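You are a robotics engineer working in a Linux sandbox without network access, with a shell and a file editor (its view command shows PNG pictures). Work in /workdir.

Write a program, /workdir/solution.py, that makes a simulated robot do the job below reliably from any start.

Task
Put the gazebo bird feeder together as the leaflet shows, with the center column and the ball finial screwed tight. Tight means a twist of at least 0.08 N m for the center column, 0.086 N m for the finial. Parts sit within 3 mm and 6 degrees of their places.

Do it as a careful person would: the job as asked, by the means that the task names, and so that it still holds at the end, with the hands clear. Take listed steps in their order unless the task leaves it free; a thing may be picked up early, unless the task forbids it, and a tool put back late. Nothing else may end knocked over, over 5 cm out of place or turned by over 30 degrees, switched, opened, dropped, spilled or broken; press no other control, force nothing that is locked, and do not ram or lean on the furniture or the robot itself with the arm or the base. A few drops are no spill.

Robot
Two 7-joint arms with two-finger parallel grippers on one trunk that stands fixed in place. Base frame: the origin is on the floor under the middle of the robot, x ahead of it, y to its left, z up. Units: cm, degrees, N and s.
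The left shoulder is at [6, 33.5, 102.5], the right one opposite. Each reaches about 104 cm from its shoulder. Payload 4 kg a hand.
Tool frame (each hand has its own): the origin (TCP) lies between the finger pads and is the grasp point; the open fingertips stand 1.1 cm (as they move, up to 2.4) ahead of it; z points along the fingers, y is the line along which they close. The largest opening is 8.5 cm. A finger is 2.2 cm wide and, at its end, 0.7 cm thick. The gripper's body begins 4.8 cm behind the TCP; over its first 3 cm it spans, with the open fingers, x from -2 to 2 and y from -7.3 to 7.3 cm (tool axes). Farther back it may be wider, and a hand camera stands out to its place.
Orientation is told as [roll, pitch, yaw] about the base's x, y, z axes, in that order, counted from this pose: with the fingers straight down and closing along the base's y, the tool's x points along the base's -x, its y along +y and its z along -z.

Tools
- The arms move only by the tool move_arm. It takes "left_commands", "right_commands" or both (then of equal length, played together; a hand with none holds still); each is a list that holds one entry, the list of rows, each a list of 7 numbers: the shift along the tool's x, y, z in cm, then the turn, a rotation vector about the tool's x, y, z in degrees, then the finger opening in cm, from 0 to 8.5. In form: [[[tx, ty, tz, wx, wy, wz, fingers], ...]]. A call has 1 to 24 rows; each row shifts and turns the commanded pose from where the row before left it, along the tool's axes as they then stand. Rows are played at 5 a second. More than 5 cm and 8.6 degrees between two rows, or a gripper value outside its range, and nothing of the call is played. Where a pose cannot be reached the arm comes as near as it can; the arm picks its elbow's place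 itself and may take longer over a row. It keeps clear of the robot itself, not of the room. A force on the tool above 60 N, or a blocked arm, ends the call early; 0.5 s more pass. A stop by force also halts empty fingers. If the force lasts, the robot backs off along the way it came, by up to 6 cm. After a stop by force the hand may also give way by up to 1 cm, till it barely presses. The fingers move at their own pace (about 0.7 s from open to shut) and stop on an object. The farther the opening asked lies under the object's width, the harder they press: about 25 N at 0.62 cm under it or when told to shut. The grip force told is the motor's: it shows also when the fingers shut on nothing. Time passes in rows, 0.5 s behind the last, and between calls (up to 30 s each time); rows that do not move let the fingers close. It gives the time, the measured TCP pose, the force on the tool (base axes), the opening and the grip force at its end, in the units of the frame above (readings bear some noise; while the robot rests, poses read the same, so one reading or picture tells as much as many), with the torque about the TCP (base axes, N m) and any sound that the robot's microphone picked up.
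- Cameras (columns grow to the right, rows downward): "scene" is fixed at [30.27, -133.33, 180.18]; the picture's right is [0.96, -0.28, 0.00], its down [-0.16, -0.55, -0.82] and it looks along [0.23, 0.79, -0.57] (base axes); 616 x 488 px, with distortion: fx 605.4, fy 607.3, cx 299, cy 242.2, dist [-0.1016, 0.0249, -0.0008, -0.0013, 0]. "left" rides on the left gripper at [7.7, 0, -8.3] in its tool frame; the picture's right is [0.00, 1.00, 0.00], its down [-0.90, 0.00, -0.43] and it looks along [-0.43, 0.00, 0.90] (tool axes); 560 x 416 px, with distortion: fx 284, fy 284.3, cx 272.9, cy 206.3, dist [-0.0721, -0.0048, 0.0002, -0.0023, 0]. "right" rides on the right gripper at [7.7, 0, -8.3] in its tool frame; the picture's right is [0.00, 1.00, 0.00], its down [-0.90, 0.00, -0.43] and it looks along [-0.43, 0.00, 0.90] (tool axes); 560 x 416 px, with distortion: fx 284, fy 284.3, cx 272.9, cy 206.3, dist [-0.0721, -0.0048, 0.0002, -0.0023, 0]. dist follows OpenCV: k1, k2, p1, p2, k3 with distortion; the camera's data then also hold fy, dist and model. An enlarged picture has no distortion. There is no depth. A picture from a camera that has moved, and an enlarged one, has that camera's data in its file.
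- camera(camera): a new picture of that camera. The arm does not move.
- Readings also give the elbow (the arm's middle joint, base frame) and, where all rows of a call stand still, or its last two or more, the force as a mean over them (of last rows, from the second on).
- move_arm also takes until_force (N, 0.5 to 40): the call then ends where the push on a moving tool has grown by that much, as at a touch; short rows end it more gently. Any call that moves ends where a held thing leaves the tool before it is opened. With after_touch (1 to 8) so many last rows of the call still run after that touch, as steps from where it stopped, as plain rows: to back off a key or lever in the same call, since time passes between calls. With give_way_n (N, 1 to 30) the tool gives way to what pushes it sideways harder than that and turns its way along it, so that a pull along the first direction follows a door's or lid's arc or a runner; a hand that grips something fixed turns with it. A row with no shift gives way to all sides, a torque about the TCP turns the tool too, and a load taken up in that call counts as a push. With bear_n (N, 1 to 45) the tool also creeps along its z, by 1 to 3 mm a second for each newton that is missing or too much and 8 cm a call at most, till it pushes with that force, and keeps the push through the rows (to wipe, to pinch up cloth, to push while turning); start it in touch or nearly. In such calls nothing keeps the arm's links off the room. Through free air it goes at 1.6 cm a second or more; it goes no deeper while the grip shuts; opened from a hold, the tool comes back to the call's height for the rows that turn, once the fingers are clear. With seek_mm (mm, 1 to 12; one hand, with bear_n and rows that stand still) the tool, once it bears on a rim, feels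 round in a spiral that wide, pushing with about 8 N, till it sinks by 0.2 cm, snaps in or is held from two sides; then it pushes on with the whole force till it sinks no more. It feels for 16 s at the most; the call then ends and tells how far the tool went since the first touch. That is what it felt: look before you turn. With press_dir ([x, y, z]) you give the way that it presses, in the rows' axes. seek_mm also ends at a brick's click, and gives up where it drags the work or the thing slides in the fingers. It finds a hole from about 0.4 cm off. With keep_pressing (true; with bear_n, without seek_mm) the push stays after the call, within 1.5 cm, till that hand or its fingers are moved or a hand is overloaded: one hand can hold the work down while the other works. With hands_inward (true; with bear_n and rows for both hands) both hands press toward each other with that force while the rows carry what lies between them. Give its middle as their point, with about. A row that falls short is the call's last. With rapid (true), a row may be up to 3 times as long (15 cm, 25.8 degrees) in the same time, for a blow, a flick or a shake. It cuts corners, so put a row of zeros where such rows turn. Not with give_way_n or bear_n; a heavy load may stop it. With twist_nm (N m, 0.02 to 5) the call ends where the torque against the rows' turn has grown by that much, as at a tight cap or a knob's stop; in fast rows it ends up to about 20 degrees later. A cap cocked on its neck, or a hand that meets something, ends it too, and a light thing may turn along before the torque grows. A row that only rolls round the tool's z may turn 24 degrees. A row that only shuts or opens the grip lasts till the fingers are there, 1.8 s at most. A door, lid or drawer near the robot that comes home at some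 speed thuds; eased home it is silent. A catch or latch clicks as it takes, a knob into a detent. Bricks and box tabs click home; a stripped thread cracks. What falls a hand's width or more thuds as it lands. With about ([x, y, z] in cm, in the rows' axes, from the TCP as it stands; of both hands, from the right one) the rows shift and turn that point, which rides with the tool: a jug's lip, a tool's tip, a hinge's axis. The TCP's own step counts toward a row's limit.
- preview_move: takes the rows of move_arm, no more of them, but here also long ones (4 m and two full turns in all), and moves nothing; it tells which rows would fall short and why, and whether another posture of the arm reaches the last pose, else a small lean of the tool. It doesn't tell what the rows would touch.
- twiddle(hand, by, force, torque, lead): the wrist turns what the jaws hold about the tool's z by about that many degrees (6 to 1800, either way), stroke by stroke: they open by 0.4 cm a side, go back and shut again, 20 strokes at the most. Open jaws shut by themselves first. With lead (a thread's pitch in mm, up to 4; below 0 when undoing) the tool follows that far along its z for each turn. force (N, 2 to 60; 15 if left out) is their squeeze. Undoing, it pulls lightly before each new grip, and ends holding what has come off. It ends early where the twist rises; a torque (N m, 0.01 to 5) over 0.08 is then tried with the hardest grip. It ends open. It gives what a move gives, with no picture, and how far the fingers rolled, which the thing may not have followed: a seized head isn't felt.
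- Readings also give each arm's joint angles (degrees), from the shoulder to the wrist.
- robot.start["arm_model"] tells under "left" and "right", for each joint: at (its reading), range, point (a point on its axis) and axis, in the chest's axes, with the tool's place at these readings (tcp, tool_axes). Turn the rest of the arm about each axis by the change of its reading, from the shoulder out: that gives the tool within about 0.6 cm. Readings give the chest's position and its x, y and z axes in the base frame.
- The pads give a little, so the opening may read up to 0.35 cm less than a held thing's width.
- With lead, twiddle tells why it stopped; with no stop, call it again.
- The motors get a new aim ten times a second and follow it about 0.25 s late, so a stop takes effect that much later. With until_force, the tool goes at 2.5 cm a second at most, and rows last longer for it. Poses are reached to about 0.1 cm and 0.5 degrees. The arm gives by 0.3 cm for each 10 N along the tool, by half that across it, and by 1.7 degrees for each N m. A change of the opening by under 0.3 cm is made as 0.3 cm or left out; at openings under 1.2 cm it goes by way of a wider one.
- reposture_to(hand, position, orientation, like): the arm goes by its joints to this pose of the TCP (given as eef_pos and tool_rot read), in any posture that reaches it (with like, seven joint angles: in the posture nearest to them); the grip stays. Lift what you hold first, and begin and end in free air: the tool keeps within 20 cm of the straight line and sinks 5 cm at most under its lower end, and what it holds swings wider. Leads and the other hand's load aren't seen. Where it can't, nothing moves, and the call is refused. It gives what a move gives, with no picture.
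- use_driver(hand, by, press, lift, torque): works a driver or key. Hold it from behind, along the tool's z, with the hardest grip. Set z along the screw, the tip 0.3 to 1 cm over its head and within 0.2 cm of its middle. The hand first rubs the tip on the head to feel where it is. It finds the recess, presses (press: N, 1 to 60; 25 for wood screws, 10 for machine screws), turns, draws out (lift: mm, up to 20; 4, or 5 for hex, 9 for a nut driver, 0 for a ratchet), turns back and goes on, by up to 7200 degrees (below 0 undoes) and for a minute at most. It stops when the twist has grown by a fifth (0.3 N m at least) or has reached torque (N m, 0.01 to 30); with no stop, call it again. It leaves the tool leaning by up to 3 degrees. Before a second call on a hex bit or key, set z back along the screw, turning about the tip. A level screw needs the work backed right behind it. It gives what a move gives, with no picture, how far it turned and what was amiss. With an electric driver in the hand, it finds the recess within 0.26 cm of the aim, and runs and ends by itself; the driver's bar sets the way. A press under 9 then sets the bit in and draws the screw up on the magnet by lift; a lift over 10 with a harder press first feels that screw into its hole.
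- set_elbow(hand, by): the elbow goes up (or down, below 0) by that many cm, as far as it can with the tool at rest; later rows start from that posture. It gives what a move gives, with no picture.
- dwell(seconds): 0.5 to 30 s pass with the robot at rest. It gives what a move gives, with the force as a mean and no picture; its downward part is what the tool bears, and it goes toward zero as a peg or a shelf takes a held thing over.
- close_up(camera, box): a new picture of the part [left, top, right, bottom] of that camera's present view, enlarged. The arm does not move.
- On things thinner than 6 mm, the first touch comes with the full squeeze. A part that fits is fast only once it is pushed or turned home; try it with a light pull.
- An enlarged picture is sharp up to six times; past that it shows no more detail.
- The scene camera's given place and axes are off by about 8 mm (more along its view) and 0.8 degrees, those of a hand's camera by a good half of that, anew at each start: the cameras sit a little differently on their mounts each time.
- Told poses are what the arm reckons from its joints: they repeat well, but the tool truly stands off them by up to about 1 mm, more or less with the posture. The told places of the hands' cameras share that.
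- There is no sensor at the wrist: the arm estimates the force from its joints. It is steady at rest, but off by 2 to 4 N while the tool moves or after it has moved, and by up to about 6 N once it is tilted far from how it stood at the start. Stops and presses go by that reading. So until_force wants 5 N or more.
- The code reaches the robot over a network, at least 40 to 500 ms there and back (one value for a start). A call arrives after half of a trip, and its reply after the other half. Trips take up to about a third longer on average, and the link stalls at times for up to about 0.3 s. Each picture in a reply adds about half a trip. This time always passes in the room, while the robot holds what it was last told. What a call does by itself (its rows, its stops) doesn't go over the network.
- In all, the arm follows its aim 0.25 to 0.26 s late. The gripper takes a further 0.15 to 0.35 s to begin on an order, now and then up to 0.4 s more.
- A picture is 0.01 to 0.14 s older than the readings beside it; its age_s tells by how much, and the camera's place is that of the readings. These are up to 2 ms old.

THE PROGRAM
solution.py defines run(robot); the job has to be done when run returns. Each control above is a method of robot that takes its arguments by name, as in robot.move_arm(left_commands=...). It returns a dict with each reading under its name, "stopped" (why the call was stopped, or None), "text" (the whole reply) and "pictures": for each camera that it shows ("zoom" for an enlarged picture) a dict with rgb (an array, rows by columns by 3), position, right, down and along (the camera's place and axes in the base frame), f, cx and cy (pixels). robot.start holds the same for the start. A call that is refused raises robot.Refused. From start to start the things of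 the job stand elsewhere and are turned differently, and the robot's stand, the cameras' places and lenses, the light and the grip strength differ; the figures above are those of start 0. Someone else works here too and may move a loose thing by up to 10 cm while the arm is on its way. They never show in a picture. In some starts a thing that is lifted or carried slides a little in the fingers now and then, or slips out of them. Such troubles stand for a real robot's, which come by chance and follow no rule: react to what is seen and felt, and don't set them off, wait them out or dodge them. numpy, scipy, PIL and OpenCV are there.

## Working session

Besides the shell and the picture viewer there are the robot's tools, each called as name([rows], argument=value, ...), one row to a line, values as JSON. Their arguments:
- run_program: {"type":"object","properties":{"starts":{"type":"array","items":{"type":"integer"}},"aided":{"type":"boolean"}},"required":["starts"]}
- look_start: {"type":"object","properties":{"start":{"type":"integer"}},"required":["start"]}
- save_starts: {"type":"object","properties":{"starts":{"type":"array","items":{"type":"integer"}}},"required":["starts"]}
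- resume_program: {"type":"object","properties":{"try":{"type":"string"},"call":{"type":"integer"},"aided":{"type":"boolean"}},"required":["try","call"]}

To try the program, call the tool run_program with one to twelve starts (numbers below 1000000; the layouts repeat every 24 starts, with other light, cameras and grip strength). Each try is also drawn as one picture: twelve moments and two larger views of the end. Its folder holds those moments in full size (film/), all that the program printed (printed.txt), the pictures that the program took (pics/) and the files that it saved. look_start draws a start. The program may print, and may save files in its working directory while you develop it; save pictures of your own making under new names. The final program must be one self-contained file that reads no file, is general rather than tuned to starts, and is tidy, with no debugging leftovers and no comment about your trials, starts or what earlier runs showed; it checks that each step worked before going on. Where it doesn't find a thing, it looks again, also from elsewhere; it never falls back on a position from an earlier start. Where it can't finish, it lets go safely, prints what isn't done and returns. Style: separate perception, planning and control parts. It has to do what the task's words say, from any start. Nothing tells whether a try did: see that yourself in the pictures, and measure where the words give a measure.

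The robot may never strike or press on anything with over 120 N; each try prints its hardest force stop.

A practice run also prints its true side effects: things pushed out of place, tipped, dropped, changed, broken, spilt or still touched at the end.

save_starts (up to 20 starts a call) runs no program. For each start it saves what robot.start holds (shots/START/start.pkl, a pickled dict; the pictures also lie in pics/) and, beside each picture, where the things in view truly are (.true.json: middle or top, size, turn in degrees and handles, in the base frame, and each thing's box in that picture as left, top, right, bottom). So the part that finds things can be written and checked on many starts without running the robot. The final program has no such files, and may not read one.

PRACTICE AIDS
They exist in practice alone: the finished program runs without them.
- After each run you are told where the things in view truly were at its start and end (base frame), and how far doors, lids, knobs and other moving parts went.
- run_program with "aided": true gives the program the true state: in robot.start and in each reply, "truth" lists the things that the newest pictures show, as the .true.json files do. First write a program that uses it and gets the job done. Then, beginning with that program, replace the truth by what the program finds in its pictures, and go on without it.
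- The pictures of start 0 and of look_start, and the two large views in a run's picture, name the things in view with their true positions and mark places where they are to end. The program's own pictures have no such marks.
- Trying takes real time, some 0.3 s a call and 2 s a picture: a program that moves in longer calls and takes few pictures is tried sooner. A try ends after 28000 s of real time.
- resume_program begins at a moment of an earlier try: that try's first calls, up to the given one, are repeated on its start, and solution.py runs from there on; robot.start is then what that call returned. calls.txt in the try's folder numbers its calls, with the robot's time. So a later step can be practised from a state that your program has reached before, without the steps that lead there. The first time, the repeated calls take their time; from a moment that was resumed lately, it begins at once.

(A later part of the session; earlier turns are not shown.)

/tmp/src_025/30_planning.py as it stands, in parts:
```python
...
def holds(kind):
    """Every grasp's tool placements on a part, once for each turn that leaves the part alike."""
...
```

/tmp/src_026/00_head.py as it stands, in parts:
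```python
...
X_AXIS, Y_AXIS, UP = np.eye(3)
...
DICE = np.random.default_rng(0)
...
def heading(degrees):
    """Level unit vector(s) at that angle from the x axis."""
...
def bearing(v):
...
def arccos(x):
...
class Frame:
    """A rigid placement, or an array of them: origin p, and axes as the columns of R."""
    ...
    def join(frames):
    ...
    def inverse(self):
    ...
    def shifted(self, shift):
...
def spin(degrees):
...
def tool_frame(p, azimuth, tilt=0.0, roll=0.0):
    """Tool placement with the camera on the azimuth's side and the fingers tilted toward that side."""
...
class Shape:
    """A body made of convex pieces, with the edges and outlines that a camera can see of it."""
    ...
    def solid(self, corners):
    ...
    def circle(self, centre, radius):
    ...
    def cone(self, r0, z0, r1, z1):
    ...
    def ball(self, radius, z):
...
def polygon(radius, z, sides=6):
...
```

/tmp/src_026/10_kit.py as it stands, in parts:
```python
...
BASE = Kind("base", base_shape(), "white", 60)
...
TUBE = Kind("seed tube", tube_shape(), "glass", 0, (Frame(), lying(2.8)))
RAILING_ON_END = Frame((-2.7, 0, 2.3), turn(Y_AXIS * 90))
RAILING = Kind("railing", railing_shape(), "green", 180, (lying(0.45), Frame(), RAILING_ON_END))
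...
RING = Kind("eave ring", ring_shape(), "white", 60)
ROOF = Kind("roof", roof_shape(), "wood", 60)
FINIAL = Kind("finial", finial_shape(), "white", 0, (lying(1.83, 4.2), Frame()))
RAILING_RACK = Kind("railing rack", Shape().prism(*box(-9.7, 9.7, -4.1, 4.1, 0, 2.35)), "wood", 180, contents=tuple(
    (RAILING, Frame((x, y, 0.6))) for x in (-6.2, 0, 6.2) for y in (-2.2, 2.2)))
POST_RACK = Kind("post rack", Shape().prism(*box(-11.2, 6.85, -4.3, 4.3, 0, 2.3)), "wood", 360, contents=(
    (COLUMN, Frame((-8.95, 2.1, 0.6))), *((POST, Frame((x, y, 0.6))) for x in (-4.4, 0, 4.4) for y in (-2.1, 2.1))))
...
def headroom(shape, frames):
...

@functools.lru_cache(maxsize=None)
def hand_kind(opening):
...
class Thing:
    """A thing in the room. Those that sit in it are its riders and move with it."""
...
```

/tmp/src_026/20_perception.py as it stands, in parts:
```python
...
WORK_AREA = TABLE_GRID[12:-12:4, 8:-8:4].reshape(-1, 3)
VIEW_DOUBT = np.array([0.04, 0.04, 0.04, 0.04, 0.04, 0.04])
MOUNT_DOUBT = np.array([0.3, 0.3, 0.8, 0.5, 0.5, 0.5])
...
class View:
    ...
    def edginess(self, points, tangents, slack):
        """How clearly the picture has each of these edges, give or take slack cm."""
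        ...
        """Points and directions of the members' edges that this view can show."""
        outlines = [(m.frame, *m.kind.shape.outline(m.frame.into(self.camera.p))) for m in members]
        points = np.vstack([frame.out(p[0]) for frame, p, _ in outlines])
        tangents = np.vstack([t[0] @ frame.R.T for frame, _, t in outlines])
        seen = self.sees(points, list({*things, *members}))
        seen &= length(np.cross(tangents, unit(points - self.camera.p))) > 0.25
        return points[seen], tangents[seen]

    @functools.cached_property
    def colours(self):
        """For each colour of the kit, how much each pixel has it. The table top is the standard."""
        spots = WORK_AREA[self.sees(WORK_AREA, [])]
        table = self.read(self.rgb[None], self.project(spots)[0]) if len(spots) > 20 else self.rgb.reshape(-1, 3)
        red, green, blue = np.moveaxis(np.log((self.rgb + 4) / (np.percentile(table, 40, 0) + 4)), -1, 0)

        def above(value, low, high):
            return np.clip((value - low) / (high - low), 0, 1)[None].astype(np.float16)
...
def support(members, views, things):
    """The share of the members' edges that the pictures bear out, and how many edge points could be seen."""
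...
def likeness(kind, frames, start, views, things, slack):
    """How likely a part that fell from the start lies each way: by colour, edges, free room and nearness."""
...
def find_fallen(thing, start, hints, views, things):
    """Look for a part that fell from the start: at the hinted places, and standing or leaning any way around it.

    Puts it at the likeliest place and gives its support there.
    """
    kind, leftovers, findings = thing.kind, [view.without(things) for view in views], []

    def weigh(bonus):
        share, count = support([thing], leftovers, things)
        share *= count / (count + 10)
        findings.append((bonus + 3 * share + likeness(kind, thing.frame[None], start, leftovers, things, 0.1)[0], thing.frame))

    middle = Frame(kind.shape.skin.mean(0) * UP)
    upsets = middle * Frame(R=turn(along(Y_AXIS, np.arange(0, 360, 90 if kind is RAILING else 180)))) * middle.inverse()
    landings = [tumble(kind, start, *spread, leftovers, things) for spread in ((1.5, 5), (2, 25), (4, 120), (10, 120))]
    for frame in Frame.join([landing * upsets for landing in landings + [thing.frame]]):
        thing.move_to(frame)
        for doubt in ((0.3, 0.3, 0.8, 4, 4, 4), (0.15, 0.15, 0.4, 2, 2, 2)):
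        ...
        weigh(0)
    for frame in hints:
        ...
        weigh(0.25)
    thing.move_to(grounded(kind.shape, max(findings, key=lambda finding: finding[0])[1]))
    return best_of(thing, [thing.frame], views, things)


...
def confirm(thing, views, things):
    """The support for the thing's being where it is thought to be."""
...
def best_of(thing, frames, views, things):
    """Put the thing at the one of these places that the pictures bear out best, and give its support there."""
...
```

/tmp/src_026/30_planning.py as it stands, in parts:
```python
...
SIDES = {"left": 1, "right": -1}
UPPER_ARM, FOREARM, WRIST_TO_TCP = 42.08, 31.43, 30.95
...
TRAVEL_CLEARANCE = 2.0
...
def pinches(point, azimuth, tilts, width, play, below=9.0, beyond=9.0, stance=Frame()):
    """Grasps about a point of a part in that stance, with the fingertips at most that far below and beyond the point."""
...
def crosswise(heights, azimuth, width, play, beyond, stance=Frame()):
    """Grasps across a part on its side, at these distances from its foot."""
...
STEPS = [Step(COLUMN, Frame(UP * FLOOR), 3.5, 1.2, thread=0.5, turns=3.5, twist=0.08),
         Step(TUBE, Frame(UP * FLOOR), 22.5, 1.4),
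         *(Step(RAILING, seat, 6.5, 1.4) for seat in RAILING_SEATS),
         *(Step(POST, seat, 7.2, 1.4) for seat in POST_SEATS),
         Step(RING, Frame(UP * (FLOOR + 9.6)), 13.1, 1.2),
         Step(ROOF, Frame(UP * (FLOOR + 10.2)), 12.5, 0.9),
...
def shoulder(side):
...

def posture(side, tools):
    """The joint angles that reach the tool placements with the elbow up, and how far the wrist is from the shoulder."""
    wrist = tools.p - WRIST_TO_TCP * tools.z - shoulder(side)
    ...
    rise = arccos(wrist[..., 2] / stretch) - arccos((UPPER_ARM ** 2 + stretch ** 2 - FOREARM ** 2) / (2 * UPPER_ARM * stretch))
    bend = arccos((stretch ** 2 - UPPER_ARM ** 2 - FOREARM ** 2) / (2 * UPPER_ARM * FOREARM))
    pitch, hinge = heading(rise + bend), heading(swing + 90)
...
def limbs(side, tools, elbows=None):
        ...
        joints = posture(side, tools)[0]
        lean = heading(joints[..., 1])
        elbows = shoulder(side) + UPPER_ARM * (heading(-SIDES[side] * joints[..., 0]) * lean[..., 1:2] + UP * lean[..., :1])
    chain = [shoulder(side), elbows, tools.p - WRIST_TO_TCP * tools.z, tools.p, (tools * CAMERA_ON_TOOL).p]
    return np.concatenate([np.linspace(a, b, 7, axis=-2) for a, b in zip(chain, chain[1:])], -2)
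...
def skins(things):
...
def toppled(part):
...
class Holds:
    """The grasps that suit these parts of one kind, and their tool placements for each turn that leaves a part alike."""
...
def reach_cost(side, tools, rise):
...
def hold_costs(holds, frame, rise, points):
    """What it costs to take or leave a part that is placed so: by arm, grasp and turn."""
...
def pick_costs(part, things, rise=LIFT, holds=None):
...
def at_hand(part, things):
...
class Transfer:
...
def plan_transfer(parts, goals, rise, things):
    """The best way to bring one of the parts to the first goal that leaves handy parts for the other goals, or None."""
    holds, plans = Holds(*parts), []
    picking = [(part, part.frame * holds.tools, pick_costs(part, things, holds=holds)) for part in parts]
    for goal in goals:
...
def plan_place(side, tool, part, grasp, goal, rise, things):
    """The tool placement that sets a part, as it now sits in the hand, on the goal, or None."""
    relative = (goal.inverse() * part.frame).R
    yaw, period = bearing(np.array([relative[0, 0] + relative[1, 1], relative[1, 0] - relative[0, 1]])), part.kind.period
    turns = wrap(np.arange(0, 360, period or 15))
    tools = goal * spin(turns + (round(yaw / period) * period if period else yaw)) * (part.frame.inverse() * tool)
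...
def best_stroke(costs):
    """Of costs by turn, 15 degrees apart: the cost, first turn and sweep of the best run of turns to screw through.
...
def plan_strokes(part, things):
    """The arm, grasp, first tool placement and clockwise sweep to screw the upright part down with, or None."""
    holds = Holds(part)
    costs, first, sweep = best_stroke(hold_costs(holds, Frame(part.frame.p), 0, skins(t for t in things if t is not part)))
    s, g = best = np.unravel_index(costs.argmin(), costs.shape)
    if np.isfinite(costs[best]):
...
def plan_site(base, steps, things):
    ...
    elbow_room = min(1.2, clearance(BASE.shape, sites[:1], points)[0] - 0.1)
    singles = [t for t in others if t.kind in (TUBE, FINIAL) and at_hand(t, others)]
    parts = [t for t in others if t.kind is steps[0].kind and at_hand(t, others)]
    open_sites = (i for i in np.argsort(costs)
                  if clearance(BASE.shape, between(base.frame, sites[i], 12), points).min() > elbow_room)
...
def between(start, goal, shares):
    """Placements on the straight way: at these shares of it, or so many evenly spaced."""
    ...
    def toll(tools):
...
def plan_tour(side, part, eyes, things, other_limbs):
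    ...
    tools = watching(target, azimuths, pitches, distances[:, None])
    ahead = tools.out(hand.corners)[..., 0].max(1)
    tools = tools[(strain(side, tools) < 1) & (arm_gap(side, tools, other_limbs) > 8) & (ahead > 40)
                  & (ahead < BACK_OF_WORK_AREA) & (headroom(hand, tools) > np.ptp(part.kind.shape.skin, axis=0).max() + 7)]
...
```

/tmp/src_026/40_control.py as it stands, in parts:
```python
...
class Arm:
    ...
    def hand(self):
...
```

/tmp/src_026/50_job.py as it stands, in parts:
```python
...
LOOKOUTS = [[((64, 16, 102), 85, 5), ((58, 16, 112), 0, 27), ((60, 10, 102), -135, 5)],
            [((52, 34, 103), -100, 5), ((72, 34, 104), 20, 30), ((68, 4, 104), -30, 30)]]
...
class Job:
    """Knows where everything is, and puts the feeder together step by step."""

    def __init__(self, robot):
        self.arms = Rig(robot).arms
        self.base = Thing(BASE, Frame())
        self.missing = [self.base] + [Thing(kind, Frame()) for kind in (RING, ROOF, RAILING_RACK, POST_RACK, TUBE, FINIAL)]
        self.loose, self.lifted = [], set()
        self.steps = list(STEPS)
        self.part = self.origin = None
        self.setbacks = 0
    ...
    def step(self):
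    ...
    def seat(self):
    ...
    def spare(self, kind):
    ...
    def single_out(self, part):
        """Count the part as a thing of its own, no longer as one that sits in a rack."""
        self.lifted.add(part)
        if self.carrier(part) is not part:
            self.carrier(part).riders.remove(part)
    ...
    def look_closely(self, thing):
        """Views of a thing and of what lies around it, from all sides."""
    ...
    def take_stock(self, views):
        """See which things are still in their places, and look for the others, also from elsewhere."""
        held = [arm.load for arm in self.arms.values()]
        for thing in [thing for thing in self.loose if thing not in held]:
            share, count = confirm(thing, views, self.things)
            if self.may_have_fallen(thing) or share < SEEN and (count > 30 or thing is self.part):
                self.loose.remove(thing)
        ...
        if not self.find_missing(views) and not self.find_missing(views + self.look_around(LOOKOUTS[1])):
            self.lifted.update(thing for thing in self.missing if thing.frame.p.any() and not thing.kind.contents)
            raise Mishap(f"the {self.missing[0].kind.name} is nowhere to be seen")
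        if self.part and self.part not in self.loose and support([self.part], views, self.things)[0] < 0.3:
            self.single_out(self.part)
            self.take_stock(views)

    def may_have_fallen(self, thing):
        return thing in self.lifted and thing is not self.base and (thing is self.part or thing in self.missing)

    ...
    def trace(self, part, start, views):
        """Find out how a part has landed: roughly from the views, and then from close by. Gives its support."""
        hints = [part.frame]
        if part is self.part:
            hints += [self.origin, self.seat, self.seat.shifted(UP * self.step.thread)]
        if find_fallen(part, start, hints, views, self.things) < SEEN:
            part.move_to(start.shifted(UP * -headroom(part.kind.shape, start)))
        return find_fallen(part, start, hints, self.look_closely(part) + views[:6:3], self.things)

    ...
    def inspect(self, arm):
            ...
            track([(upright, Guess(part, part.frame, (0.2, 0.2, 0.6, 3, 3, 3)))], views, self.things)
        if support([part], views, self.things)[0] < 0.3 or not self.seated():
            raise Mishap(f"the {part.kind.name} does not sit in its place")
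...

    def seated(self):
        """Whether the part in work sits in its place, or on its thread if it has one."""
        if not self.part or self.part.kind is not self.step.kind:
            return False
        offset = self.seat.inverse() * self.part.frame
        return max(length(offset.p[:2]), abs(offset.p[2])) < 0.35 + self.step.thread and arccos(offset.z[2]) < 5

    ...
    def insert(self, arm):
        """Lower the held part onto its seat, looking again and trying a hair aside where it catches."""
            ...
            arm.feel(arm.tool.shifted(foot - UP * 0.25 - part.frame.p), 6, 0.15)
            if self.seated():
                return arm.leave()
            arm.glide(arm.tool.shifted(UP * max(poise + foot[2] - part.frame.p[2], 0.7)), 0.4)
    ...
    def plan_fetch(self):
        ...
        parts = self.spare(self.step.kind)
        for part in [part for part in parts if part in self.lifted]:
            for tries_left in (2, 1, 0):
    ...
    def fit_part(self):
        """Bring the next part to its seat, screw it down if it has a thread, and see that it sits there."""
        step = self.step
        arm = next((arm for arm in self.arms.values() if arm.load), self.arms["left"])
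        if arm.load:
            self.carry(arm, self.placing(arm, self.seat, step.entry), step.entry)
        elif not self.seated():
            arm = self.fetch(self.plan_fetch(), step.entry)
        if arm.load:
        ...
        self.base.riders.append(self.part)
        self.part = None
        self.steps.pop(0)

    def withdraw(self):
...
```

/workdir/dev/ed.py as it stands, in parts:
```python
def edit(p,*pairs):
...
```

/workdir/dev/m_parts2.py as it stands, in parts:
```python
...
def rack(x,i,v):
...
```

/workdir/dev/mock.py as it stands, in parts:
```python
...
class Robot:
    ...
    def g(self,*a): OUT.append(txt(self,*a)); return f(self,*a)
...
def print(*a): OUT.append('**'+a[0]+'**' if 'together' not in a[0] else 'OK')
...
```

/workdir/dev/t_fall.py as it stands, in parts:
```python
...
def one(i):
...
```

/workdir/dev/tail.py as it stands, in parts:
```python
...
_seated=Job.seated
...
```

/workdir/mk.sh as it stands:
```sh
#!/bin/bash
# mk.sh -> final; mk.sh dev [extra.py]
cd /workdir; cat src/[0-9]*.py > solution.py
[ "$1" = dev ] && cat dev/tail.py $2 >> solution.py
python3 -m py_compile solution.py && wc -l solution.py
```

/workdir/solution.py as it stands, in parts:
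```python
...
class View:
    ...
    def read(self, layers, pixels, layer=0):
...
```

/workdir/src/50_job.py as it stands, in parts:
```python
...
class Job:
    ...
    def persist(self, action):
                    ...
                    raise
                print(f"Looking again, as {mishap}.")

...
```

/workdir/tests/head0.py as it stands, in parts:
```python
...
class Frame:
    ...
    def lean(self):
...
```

```bash
cd /workdir; ls runs | tr '\n' ' '; grep -l -i "twiddle" runs/*/calls.txt
```

```text
002_start0 003_start0 004_start0 005_start0 006_start0 007_start0 008_start0 009_start0 010_start0 011_start9 012_start0 012_start11 012_start3 012_start6 013_start0 013_start3 014_start0 014_start3 015_start0 016_start0 016_start3 017_start3 018_start3 019_start3 020_start1 020_start2 020_start4 020_start5 020_start6 020_start9 021_start0 021_start10 021_start11 021_start25 021_start29 021_start3 021_start7 021_start8 022_start57 022_start59 023_start48 023_start49 023_start50 023_start51 023_start52 023_start53 023_start54 023_start55 024_start72 024_start73 024_start74 024_start76 024_start78 024_start80 025_start72 025_start73 025_start74 025_start76 025_start78 025_start80 026_start72 026_start73 026_start74 026_start76 026_start78 026_start80 027_start73 028_start73 029_start73 runs/007_start0/calls.txt
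runs/008_start0/calls.txt
runs/009_start0/calls.txt
runs/010_start0/calls.txt
```

```bash
cd /workdir && for d in runs/0[12][0-9]_*; do n=$(grep -c "" $d/printed.txt 2>/dev/null); echo "$d: $(grep -h -E 'Looking again|Stopped|together' $d/printed.txt | sed 's/Looking again, as //' | cut -c1-48 | tr '\n' '|' | cut -c1-220)"; done | grep -v ': $' | tail -60
```

```text
runs/016_start0: the railing does not go into its seat.|the fingers did not close on the roof.|the roof does not go into its seat.|the roof does not go into its seat.|the roof does not go into its seat.|the roof does not go into its seat
runs/016_start3: the roof does not go into its seat.|the roof does not go into its seat.|the roof does not go into its seat.|the roof does not go into its seat.|the roof does not go into its seat.|the roof does not go into its seat.|
runs/020_start1: reposture_to was refused: it found no way there;|reposture_to was refused: it found no way there;|reposture_to was refused: it found no way there;|the finial does not sit in its place.|the base is not where it was.|the b
runs/020_start2: The bird feeder is put together.|
runs/020_start4: The bird feeder is put together.|
runs/020_start5: reposture_to was refused: it found no way there;|the right hand fell short.|no hand can bring the eave ring to its seat.|no hand can bring the eave ring to its seat.|no hand can bring the eave ring to its seat.|
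runs/020_start6: the right hand's fingers met something.|The bird feeder is put together.|
runs/020_start9: The bird feeder is put together.|
runs/021_start0: The bird feeder is put together.|
runs/021_start10: The bird feeder is put together.|
runs/021_start11: The bird feeder is put together.|
runs/021_start25: The bird feeder is put together.|
runs/021_start29: The bird feeder is put together.|
runs/021_start3: the finial is not where it was.|The bird feeder is put together.|
runs/021_start7: a stroke of the screwing failed.|the base is nowhere to be seen.|the base is nowhere to be seen.|
runs/021_start8: the fingers did not close on the base.|a stroke of the screwing failed.|the finial is nowhere to be seen.|the finial is nowhere to be seen.|
runs/023_start48: the right hand's fingers met something.|
runs/023_start51: the finial is not where it was.|
runs/025_start72: the center column slipped out of the fingers.|no hand can bring the center column to its seat.|no hand can bring the center column to its seat.|the seed tube slipped out of the fingers.|the railing slipped out of the fin
runs/025_start73: the center column slipped out of the fingers.|the fingers did not close on the center column.|the center column is not where it was.|the seed tube slipped out of the fingers.|the railing slipped out of the fingers.|the r
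runs/025_start74: the center column slipped out of the fingers.|the center column is not where it was.|the center column is not where it was.|the seed tube is not where it was.|the seed tube met something on its way down.|the seed tube me
runs/025_start76: the base is not where it was.|the center column slipped out of the fingers.|the fingers did not close on the center column.|the seed tube met something on its way down.|the center column is nowhere to be seen.|the center
runs/025_start78: the center column slipped out of the fingers.|the fingers did not close on the center column.|the fingers did not close on the center column.|the seed tube is not where it was.|the seed tube slipped out of the fingers.|t
runs/025_start80: the center column slipped out of the fingers.|no hand can bring the center column to its seat.|no hand can bring the center column to its seat.|the seed tube slipped out of the fingers.|no hand can bring the seed tube to
```

```bash
cd /workdir && cat dev/ed.py && python3 - <<'E'
import sys; sys.path.insert(0,'dev')
from ed import *
edit('src/30_planning.py',
('''    singles = [t for t in others if t.kind in (TUBE, FINIAL) and at_hand(t, others)]
    parts = [t for t in others if t.kind is steps[0].kind and at_hand(t, others)]
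''','''    singles = [t for t in others if (t.kind in (TUBE, FINIAL) or toppled(t)) and at_hand(t, others)]
    parts = [t for t in others if t.kind is steps[0].kind and (t.kind is FINIAL or not toppled(t)) and at_hand(t, others)]
'''))
edit('src/20_perception.py',
('''    return best_of(thing, [thing.frame], views, things)
''','''    return best_of(thing, [thing.frame], leftovers, things)
'''))
edit('src/50_job.py',
('''    """Knows where everything is, and puts the feeder together step by step."""
''','''    """Knows where everything is, and puts the feeder together step by step.

    A thing is loose, rides in a rack or on the base, or is missing. Strays are parts that have left their first
    place, so that they may have come to lie any way.
    """
'''),
('''        self.loose, self.lifted = [], set()
        self.steps = list(STEPS)
''','''        self.loose, self.strays = [], set()
        self.steps, self.fitted = list(STEPS), {}
'''),
('''        """Count the part as a thing of its own, no longer as one that sits in a rack."""
        self.lifted.add(part)
''','''        """Count the part as a thing of its own, no longer as a rider."""
        self.strays.add(part)
'''),
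('''        held = [arm.load for arm in self.arms.values()]
        for thing in [thing for thing in self.loose if thing not in held]:
            share, count = confirm(thing, views, self.things)
''','''        resting = [thing for thing in self.loose if all(thing is not arm.load for arm in self.arms.values())]
        for thing in resting:
            share, count = confirm(thing, views, self.things)
'''),
('''            self.lifted.update(thing for thing in self.missing if thing.frame.p.any() and not thing.kind.contents)
''','''            self.strays.update(thing for thing in resting if thing in self.missing and not thing.kind.contents)
'''),
('''        if self.part and self.part not in self.loose and support([self.part], views, self.things)[0] < 0.3:
            self.single_out(self.part)
            self.take_stock(views)

    def may_have_fallen(self, thing):
        return thing in self.lifted and''','''        rider = self.lost_rider(views)
        if rider:
            if rider in self.fitted:
                self.steps.insert(0, self.fitted.pop(rider))
            self.single_out(rider)
            self.take_stock(views)

    def lost_rider(self, views):
        """The part in work if it has left its rack, or one of those fitted last that has left its seat, or None."""
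        if self.part and self.part not in self.loose and support([self.part], views, self.things)[0] < 0.3:
            return self.part
        for part in [part for part in self.base.riders if part.kind is self.base.riders[-1].kind]:
            share, count = support([part], views, self.things)
            if share < 0.2 and count > 100:
                return part
        return None

    def may_have_fallen(self, thing):
        return thing in self.strays and'''),
('''        hints = [part.frame]
        if part is self.part:
''','''        hints, overviews = [part.frame, start], views[::len(LOOKOUTS[0])]
        if part is self.part:
'''),
('self.look_closely(part) + views[:6:3]','self.look_closely(part) + overviews'),
('< 0.3 or not self.seated():','< 0.3 or not self.seated(part):'),
('''    def seated(self):
        """Whether the part in work sits in its place, or on its thread if it has one."""
        if not self.part or self.part.kind is not self.step.kind:
            return False
        offset = self.seat.inverse() * self.part.frame
''','''    def seated(self, part):
        """Whether the part sits in the present step's seat, or on its thread if it has one."""
        offset = self.seat.inverse() * part.frame
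'''),
('''            if self.seated():
''','''            if self.seated(part):
'''),
('if part in self.lifted]','if part in self.strays]'),
('''        elif not self.seated():
            arm =''','''        elif sitting:
            self.part = sitting[0]
        else:
            arm ='''),
('''        step = self.step
        arm = next(''','''        step, sitting = self.step, [part for part in self.spare(self.step.kind) if self.seated(part)]
        arm = next('''),
('''        self.part = None
        self.steps.pop(0)
''','''        self.fitted[self.part] = self.steps.pop(0)
        self.part = None
'''))
edit('dev/tail.py',('''def seated(self):
    out=_seated(self)
    if any(a.load for a in self.arms.values()):''','''def seated(self,part):
    out=_seated(self,part)
    if any(a.load is part for a in self.arms.values()):'''))
E
grep -n "lifted" src/*.py dev/*.py; cat dev/t_fall.py | head -60; cat dev/x_drop.py
```

```text
def edit(p,*pairs):
    p='/workdir/'+p; s=open(p).read()
    for a,b in pairs:
        assert s.count(a)==1,(p,a,s.count(a)); s=s.replace(a,b)
    open(p,'w').write(s)
def cut(f,a,b,new):
    s=open(f).read(); i=s.index(a); j=s.index(b,i); open(f,'w').write(s[:i]+new+s[j:])
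exec(open('/workdir/dev/common.py').read())
import json
from multiprocessing import Pool
B=sys.argv[1]; D=json.load(open('/workdir/dev/drops_%s.json'%B))
def case(i):
    d=D[i]; run='/workdir/runs/'+d['run']; s=pickle.load(open(f"{run}/s{d['rec']:04d}.pkl",'rb'))
    loose=[unpack(x) for x in s['world']]; part=families(loose)[s['part']]; loose.remove(part)
    views=[load_view(f'{run}/v{n:04d}.pkl',s['mounts'])[0] for n in d['views'][:int(os.environ.get('NV',6))]]
    return d,s,loose,part,views
def one(i):
    try: d,s,loose,part,views=case(i)
    except Exception as e: return f'{i} skip'
    t0=time.time(); things=families(loose)
    for t in loose: confirm(t,views,things)
    start=part.frame; base=next(t for t in things if t.kind is BASE); share=find_fallen(part,start,[Frame(*s['origin']),base.frame*STEPS[s['steps'][0]].seat],views,things)
    m=part.frame.p+part.frame.z*part.kind.shape.corners[:,2].max()/2
    c=[x for v in views for x in v.data['truth'] or [] if x['name']==TRUE.get(part.kind.name)]; e=''
    if c: x=min(c,key=lambda x:length(x['centre']-m)); e=f"err {length(m-x['centre']):.2f} tt {x['tilt']}"
    pickle.dump((np.array(part.frame.p),np.array(part.frame.R)),open(f'/tmp/fall_{B}_{i}.pkl','wb'))
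    n=[support([part],[v],things)[1] for v in views]; ims=[]
    for k in np.argsort(n)[::-1][:2]:
        v=views[k]; overlay([v],[part],things,f'/tmp/o{i}.png',scale=1); u=v.project(m)[0].ravel(); r=max(70,np.ptp(v.project(part.skin)[0],axis=0).max()*.6)
        ims.append(np.array(Image.open(f'/tmp/o{i}.png').crop((u[0]-r,u[1]-r,u[0]+r,u[1]+r)).resize((200,200),Image.BICUBIC)))
    im=np.hstack(ims); cv2.putText(im,str(i),(3,15),0,.5,(255,255,0),2); Image.fromarray(im).save(f'/tmp/fall_{i}.png')
    return f"{i} {part.kind.name[:4]} {m.round(1) if not e else ''} tilt {arccos(part.frame.z[2]):.0f} sup {share:.2f}/{sum(n)} like {likeness(part.kind,part.frame[None],start,[v.without(things) for v in views],things,.1)[0]:.2f} {e}"
if __name__=='__main__':
    ids=[int(a) for a in sys.argv[2:]] or [i for i,d in enumerate(D) if len(d['views'])>=6]
    with Pool(min(4,os.cpu_count())) as p:
        for r in p.imap(one,ids): print(r,flush=True)
def RESUME(job):
    rng=np.random.default_rng(int(abs(job.arms['left'].tool.p).sum()*1000))
    job.survey(); job.persist(job.make_room)
    todo={17,16,15,12,9,6,3,2,1}; carry=Job.carry; screw=Job.screw
    def dropping(self,arm,place,rise):
        if arm.load and len(self.steps) in todo:
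            todo.discard(len(self.steps)); things=[t for t in self.things if t is not arm.load]
            bodies=[(hand_kind(round(arm.width,1)).shape,Frame()),(arm.load.kind.shape,arm.tool.inverse()*arm.load.frame)]
            route=plan_route(arm.side,arm.tool,place.shifted(UP*rise),bodies,things,arm.other.limbs)
            s=max(0,rng.uniform(-0.25,1 if len(self.steps) not in (16,1) else 0.3))*len(route)
            for c in route[:int(s)]: arm.glide(c)
            if s: arm.glide(between(arm.tool,route[int(s)],np.array([s%1]))[0])
            log('INJECT drop',desc(arm.load),'share %.2f'%(s/len(route)),'| call',DEV['n']); o=arm.opening
            arm.set_fingers(round(arm.grasp.width+0.6,1)); arm.set_fingers(o)
        return carry(self,arm,place,rise)
    Job.carry=dropping; Job.screw=lambda self: screw(self) if len(self.steps)>1 else None
    while job.steps:
        try: job.persist(job.fit_part); log('INJECT ok',len(job.steps))
        except (RuntimeError,Mishap):
            log('INJECT failed',job.step.kind.name); print('FAILED',job.step.kind.name,len(job.steps)); break
    print('done')
import builtins
def print(*a,**k):
    if not (a and str(a[0]).startswith('Looking')): builtins.print(*a,**k)
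```

```bash
cd /workdir && ./mk.sh && awk 'length>120{print FILENAME":"FNR": "length}' src/*.py | wc -l; awk 'length>120{print FILENAME":"FNR": "$0}' src/*.py; python3 -m pyflakes solution.py 2>&1 | head -5; python3 - <<'E'
import re,ast,collections
s=open('/workdir/solution.py').read()
w=collections.Counter(re.findall(r'[A-Za-z_]\w*',s))
t=ast.parse(s)
for n in ast.walk(t):
    if isinstance(n,(ast.FunctionDef,ast.ClassDef)) and w[n.name]<2: print('unused',n.name)
    if isinstance(n,ast.Name) and isinstance(n.ctx,ast.Store) and w[n.id]<2: print('unused var',n.id)
    if isinstance(n,ast.FunctionDef):
        names={x.id for x in ast.walk(n) if isinstance(x,ast.Name) and isinstance(x.ctx,ast.Load)}
        for a in n.args.args:
            if a.arg not in names and a.arg!='self': print('unused arg',n.name,a.arg)
        for x in ast.walk(n):
            if isinstance(x,ast.Name) and isinstance(x.ctx,ast.Store) and x.id not in names and x.id!='_': print('unused local',n.name,x.id)
E
```

```text
1980 solution.py
27
src/10_kit.py:54:     shape.solid(np.vstack([polygon(10.7, 0.8), polygon(10.7, 1.1)])).solid(np.vstack([polygon(5.5, 0), polygon(5.5, 0.8)]))
src/20_perception.py:208:             weights = strength / noise ** 2 / (1 + ((offsets - effects @ change) / np.maximum(tolerance, noise)) ** 2) ** 2
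src/20_perception.py:226:             found += list((abs(offsets) < 2.2 * noise) & (strength > 0.15) & (view.edginess(points, tangents, 0.1) > 0.1))
src/20_perception.py:231:     """How well the model, placed each way and over each cell of the table, covers its colours and leaves none around."""
src/20_perception.py:359:         findings.append((bonus + 3 * share + likeness(kind, thing.frame[None], start, leftovers, things, 0.1)[0], thing.frame))
src/30_planning.py:25:     """Grasps about a point of a part in that stance, with the fingertips at most that far below and beyond the point."""
src/30_planning.py:37:     return [grasp for z in heights for grasp in pinches(UP * z, azimuth, range(60, 121, 15), width, play, 9.0, beyond, stance)]
src/30_planning.py:55:     RAILING: crosswise((1.1, 2.7, 4.3), 90, 4.6, 0.9, 0.3) + crosswise((1.1, 2.3, 3.5), 90, 5.4, 0.9, 0.3, RAILING_ON_END)
src/30_planning.py:97:     rise = arccos(wrist[..., 2] / stretch) - arccos((UPPER_ARM ** 2 + stretch ** 2 - FOREARM ** 2) / (2 * UPPER_ARM * stretch))
src/30_planning.py:112:         elbows = shoulder(side) + UPPER_ARM * (heading(-SIDES[side] * joints[..., 0]) * lean[..., 1:2] + UP * lean[..., :1])
src/30_planning.py:161:     """The grasps that suit these parts of one kind, and their tool placements for each turn that leaves a part alike."""
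src/30_planning.py:166:         self.tools = spin(np.arange(0, 360, kind.period or 15))[None] * Frame.join([g.tool for g in self.grasps])[:, None]
src/30_planning.py:221:         places, place_costs = goal * holds.tools, hold_costs(holds, goal, rise, skins(t for t in things if [t] != parts))
src/30_planning.py:234:     return plan_transfer(parts, [site * step.seat for step in steps if step.kind is steps[0].kind], steps[0].entry, things)
src/30_planning.py:240:     yaw, period = bearing(np.array([relative[0, 0] + relative[1, 1], relative[1, 0] - relative[0, 1]])), part.kind.period
src/30_planning.py:320:     costs, first, sweep = best_stroke(hold_costs(holds, Frame(part.frame.p), 0, skins(t for t in things if t is not part)))
src/30_planning.py:343:                 best = np.minimum(best, (reach_cost(side, sites[:, None] * tools[fair], step.entry) + costs[fair]).min(1))
src/30_planning.py:368:     holds, seat, grip_costs = Holds(handle), base.frame.inverse() * handle.frame, pick_costs(handle, others + base.family, 0)
src/30_planning.py:371:     parts = [t for t in others if t.kind is steps[0].kind and (t.kind is FINIAL or not toppled(t)) and at_hand(t, others)]
src/30_planning.py:404:     over = between(*ends, DICE.uniform(0, 1, 2 * count)).shifted(DICE.uniform((-14, -12, 0), (2, 12, 24), (2 * count, 3)))
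src/30_planning.py:406:     easy = tool_frame(spots, bearing(spots - shoulder(side)) + DICE.uniform(-110, 110, count), DICE.uniform(0, 50, count))
src/30_planning.py:424:         costs[leg] = costs[leg[::-1]] = costs[leg] + toll(between(nodes[leg[0]], nodes[leg[1]], int(costs[leg] / 1.5) - 2))
src/30_planning.py:450:     for count, margin in ((12, TRAVEL_CLEARANCE), (40, TRAVEL_CLEARANCE), (70, TRAVEL_CLEARANCE), (40, TRAVEL_CLEARANCE / 2)):
src/30_planning.py:477:                   & (ahead < BACK_OF_WORK_AREA) & (headroom(hand, tools) > np.ptp(part.kind.shape.skin, axis=0).max() + 7)]
src/50_job.py:22:         self.missing = [self.base] + [Thing(kind, Frame()) for kind in (RING, ROOF, RAILING_RACK, POST_RACK, TUBE, FINIAL)]
src/50_job.py:310:         """Set the finial aside if the base would meet it on the way to the site, or hem it in. Tells if all is clear."""
src/50_job.py:331:         """How to fetch the next part, a stray one first. If no hand can, it is laid down anew or the base is shifted."""
python3.13: No module named pyflakes
unused __len__
unused __getitem__
unused __mul__
```

```bash
cd /workdir && python3 - <<'E'
import sys; sys.path.insert(0,'dev')
from ed import *
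edit('src/10_kit.py',
('''    shape.solid(np.vstack([polygon(10.7, 0.8), polygon(10.7, 1.1)])).solid(np.vstack([polygon(5.5, 0), polygon(5.5, 0.8)]))
''','''    shape.solid(np.vstack([polygon(10.7, 0.8), polygon(10.7, 1.1)]))
    shape.solid(np.vstack([polygon(5.5, 0), polygon(5.5, 0.8)]))
'''),
('''    return Shape().cone(1.8, 0, 1.8, 0.4).cone(1.8, 0.4, 1.05, 1.35).cone(1.05, 1.35, 1.05, 1.8).ball(1.6, 3.1) \\
        .circle(UP * 0, 1.8).circle(UP * 0.4, 1.8)
''','''    shape = Shape().cone(1.8, 0, 1.8, 0.4).cone(1.8, 0.4, 1.05, 1.35).cone(1.05, 1.35, 1.05, 1.8).ball(1.6, 3.1)
    return shape.circle(UP * 0, 1.8).circle(UP * 0.4, 1.8)
'''),
('@functools.lru_cache(maxsize=None)','@functools.cache'))
edit('src/20_perception.py',
('''            weights = strength / noise ** 2 / (1 + ((offsets - effects @ change) / np.maximum(tolerance, noise)) ** 2) ** 2
''','''            misfit = (offsets - effects @ change) / np.maximum(tolerance, noise)
            weights = strength / noise ** 2 / (1 + misfit ** 2) ** 2
'''),
('''            found += list((abs(offsets) < 2.2 * noise) & (strength > 0.15) & (view.edginess(points, tangents, 0.1) > 0.1))
''','''            aligned = view.edginess(points, tangents, 0.1) > 0.1
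            found += list(aligned & (abs(offsets) < 2.2 * noise) & (strength > 0.15))
'''),
('''    """How well the model, placed each way and over each cell of the table, covers its colours and leaves none around."""''',
'''    """How well the model, placed each way on each cell of the table, covers its colours and leaves none around."""'''),
('''        share *= count / (count + 10)
        findings.append((bonus + 3 * share + likeness(kind, thing.frame[None], start, leftovers, things, 0.1)[0], thing.frame))
''','''        score = likeness(kind, thing.frame[None], start, leftovers, things, 0.1)[0]
        findings.append((score + 3 * share * count / (count + 10) + bonus, thing.frame))
'''),
('VIEW_DOUBT = np.array([0.04, 0.04, 0.04, 0.04, 0.04, 0.04])','VIEW_DOUBT = np.full(6, 0.04)'))
edit('src/30_planning.py',
('''    """Grasps about a point of a part in that stance, with the fingertips at most that far below and beyond the point."""''',
'''    """Grasps about a point of a part in that stance, with the fingertips at most that far below and beyond it."""'''),
('''    return [grasp for z in heights for grasp in pinches(UP * z, azimuth, range(60, 121, 15), width, play, 9.0, beyond, stance)]
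''','''    return [grasp for z in heights
            for grasp in pinches(UP * z, azimuth, range(60, 121, 15), width, play, beyond=beyond, stance=stance)]
'''),
('''    RAILING: crosswise((1.1, 2.7, 4.3), 90, 4.6, 0.9, 0.3) + crosswise((1.1, 2.3, 3.5), 90, 5.4, 0.9, 0.3, RAILING_ON_END)
''','''    RAILING: crosswise((1.1, 2.7, 4.3), 90, 4.6, 0.9, 0.3)
    + crosswise((1.1, 2.3, 3.5), 90, 5.4, 0.9, 0.3, RAILING_ON_END)
'''),
('''def posture(side, tools):
''','''def corner_angle(a, b, opposite):
    """The angle between the sides a and b of a triangle."""
    return arccos((a ** 2 + b ** 2 - opposite ** 2) / (2 * a * b))


def posture(side, tools):
'''),
('''arccos((UPPER_ARM ** 2 + stretch ** 2 - FOREARM ** 2) / (2 * UPPER_ARM * stretch))''','corner_angle(UPPER_ARM, stretch, FOREARM)'),
('''arccos((stretch ** 2 - UPPER_ARM ** 2 - FOREARM ** 2) / (2 * UPPER_ARM * FOREARM))''','180 - corner_angle(UPPER_ARM, FOREARM, stretch)'),
('''        lean = heading(joints[..., 1])
        elbows = shoulder(side) + UPPER_ARM * (heading(-SIDES[side] * joints[..., 0]) * lean[..., 1:2] + UP * lean[..., :1])
''','''        swing, lean = heading(-SIDES[side] * joints[..., 0]), heading(joints[..., 1])
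        elbows = shoulder(side) + UPPER_ARM * (swing * lean[..., 1:2] + UP * lean[..., :1])
'''),
('''    """The grasps that suit these parts of one kind, and their tool placements for each turn that leaves a part alike."""''',
'''    """The grasps that suit these parts of one kind, and their tool placements for each turn that leaves it alike."""'''),
('''        self.tools = spin(np.arange(0, 360, kind.period or 15))[None] * Frame.join([g.tool for g in self.grasps])[:, None]
''','''        turns = spin(np.arange(0, 360, kind.period or 15))
        self.tools = turns[None] * Frame.join([grasp.tool for grasp in self.grasps])[:, None]
'''),
('''        places, place_costs = goal * holds.tools, hold_costs(holds, goal, rise, skins(t for t in things if [t] != parts))
''','''        places, place_costs = goal * holds.tools, hold_costs(holds, goal, rise, points)
'''),
('''    holds, plans = Holds(*parts), []
''','''    holds, points, plans = Holds(*parts), skins(t for t in things if [t] != parts), []
'''),
('''    return plan_transfer(parts, [site * step.seat for step in steps if step.kind is steps[0].kind], steps[0].entry, things)
''','''    goals = [site * step.seat for step in steps if step.kind is steps[0].kind]
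    return plan_transfer(parts, goals, steps[0].entry, things)
'''),
('''    relative = (goal.inverse() * part.frame).R
    yaw, period = bearing(np.array([relative[0, 0] + relative[1, 1], relative[1, 0] - relative[0, 1]])), part.kind.period
''','''    relative, period = (goal.inverse() * part.frame).R, part.kind.period
    yaw = bearing(np.array([relative[0, 0] + relative[1, 1], relative[1, 0] - relative[0, 1]]))
'''),
('''    holds = Holds(part)
    costs, first, sweep = best_stroke(hold_costs(holds, Frame(part.frame.p), 0, skins(t for t in things if t is not part)))
''','''    holds, points = Holds(part), skins(t for t in things if t is not part)
    costs, first, sweep = best_stroke(hold_costs(holds, Frame(part.frame.p), 0, points))
'''),
('''                best = np.minimum(best, (reach_cost(side, sites[:, None] * tools[fair], step.entry) + costs[fair]).min(1))
''','''                reaching = reach_cost(side, sites[:, None] * tools[fair], step.entry)
                best = np.minimum(best, (reaching + costs[fair]).min(1))
'''),
('''    holds, seat, grip_costs = Holds(handle), base.frame.inverse() * handle.frame, pick_costs(handle, others + base.family, 0)
''','''    holds, seat = Holds(handle), base.frame.inverse() * handle.frame
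    grip_costs = pick_costs(handle, others + base.family, 0)
'''),
('''    singles = [t for t in others if (t.kind in (TUBE, FINIAL) or toppled(t)) and at_hand(t, others)]
    parts = [t for t in others if t.kind is steps[0].kind and (t.kind is FINIAL or not toppled(t)) and at_hand(t, others)]
''','''    fallen = [t for t in others if toppled(t) and t.kind is not FINIAL]
    singles = [t for t in others if (t.kind in (TUBE, FINIAL) or t in fallen) and at_hand(t, others)]
    parts = [t for t in others if t.kind is steps[0].kind and t not in fallen and at_hand(t, others)]
'''),
('''    over = between(*ends, DICE.uniform(0, 1, 2 * count)).shifted(DICE.uniform((-14, -12, 0), (2, 12, 24), (2 * count, 3)))
    spots = over.p[count:]
    easy = tool_frame(spots, bearing(spots - shoulder(side)) + DICE.uniform(-110, 110, count), DICE.uniform(0, 50, count))
''','''    shifts = DICE.uniform((-14, -12, 0), (2, 12, 24), (2 * count, 3))
    over = between(*ends, DICE.uniform(0, 1, 2 * count)).shifted(shifts)
    azimuths = bearing(over.p[count:] - shoulder(side)) + DICE.uniform(-110, 110, count)
    easy = tool_frame(over.p[count:], azimuths, DICE.uniform(0, 50, count))
'''),
('''        costs[leg] = costs[leg[::-1]] = costs[leg] + toll(between(nodes[leg[0]], nodes[leg[1]], int(costs[leg] / 1.5) - 2))
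''','''        way = between(nodes[leg[0]], nodes[leg[1]], int(costs[leg] / 1.5) - 2)
        costs[leg] = costs[leg[::-1]] = costs[leg] + toll(way)
'''),
('''    for count, margin in ((12, TRAVEL_CLEARANCE), (40, TRAVEL_CLEARANCE), (70, TRAVEL_CLEARANCE), (40, TRAVEL_CLEARANCE / 2)):
''','''    for count, margin in zip((12, 40, 70, 40), TRAVEL_CLEARANCE * np.array([1, 1, 1, 0.5])):
'''),
('''    ahead = tools.out(hand.corners)[..., 0].max(1)
''','''    ahead, tallest = tools.out(hand.corners)[..., 0].max(1), np.ptp(part.kind.shape.skin, axis=0).max()
'''),
('(headroom(hand, tools) > np.ptp(part.kind.shape.skin, axis=0).max() + 7)]','(headroom(hand, tools) > tallest + 7)]'))
edit('src/50_job.py',
('''        self.base = Thing(BASE, Frame())
        self.missing = [self.base] + [Thing(kind, Frame()) for kind in (RING, ROOF, RAILING_RACK, POST_RACK, TUBE, FINIAL)]
''','''        self.missing = [Thing(kind, Frame()) for kind in (BASE, RING, ROOF, RAILING_RACK, POST_RACK, TUBE, FINIAL)]
        self.base = self.missing[0]
'''),
('''        """Set the finial aside if the base would meet it on the way to the site, or hem it in. Tells if all is clear."""''',
'''        """Set the finial aside if the base would meet it on its way to the site or hem it in. Tells if it is clear."""'''),
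('''        """How to fetch the next part, a stray one first. If no hand can, it is laid down anew or the base is shifted."""''',
'''        """How to fetch the next part, a stray first. If no hand can, it is laid down anew or the base is shifted."""'''))
E
./mk.sh; awk 'length>120{print FILENAME":"FNR": "$0}' src/*.py; grep -n "self.lifted\|seated()" dev/*.py; (time python3 dev/mr.py 0 1 2 3) 2>&1 | tail -12
```

```text
1997 solution.py
0 [69.  1.] [64.  3.]   [aside] fin-l7 bas-r0 col-l0 sw90 tub-r1 rai-l6 rai-l3 rai-r4 rai-l3 rai-r2 rai-r3 pos-r2 pos-r1 pos-l2 pos-l0 pos-l0 pos-l1 rin-r1 roo-l1 fin-l2 sw90 OK 30s
1 [73.  7.] [65.  4.]   [aside] fin-r6 bas-l0 col-l0 sw90 tub-r1 rai-l4 rai-r3 rai-l4 rai-r3 rai-l4 rai-r4 pos-l1 pos-l0 pos-l1 pos-r1 pos-l2 pos-l1 rin-r1 roo-l1 fin-r2 sw90 OK 30s
2 [77. -8.] [64. -8.]   [aside] fin-r4 bas-r0 col-l0 sw90 tub-r1 rai-r3 rai-r4 rai-l4 rai-r2 rai-l4 rai-r3 pos-r1 pos-r1 pos-r1 pos-l1 pos-l1 pos-l0 rin-r1 roo-l1 fin-l1 sw90 OK 33s
3 [76. -8.] [65. -8.]   [aside] fin-l5 bas-r0 col-l0 sw90 tub-r1 rai-l4 rai-l3 rai-r3 rai-r3 rai-l3 rai-r3 pos-r3 pos-r2 pos-l1 pos-l1 pos-r1 pos-r1 rin-r1 roo-l1 fin-l1 sw90 OK 33s

real	2m5.847s
user	2m4.802s
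sys	0m0.964s
```

```bash
cd /workdir && ./mk.sh dev && rm -rf /tmp/src_030 && cp -r src /tmp/src_030 && df -h /workdir | tail -1
```

```text
2093 solution.py
/dev/vda        252G  6.8G   75G   9% /
```

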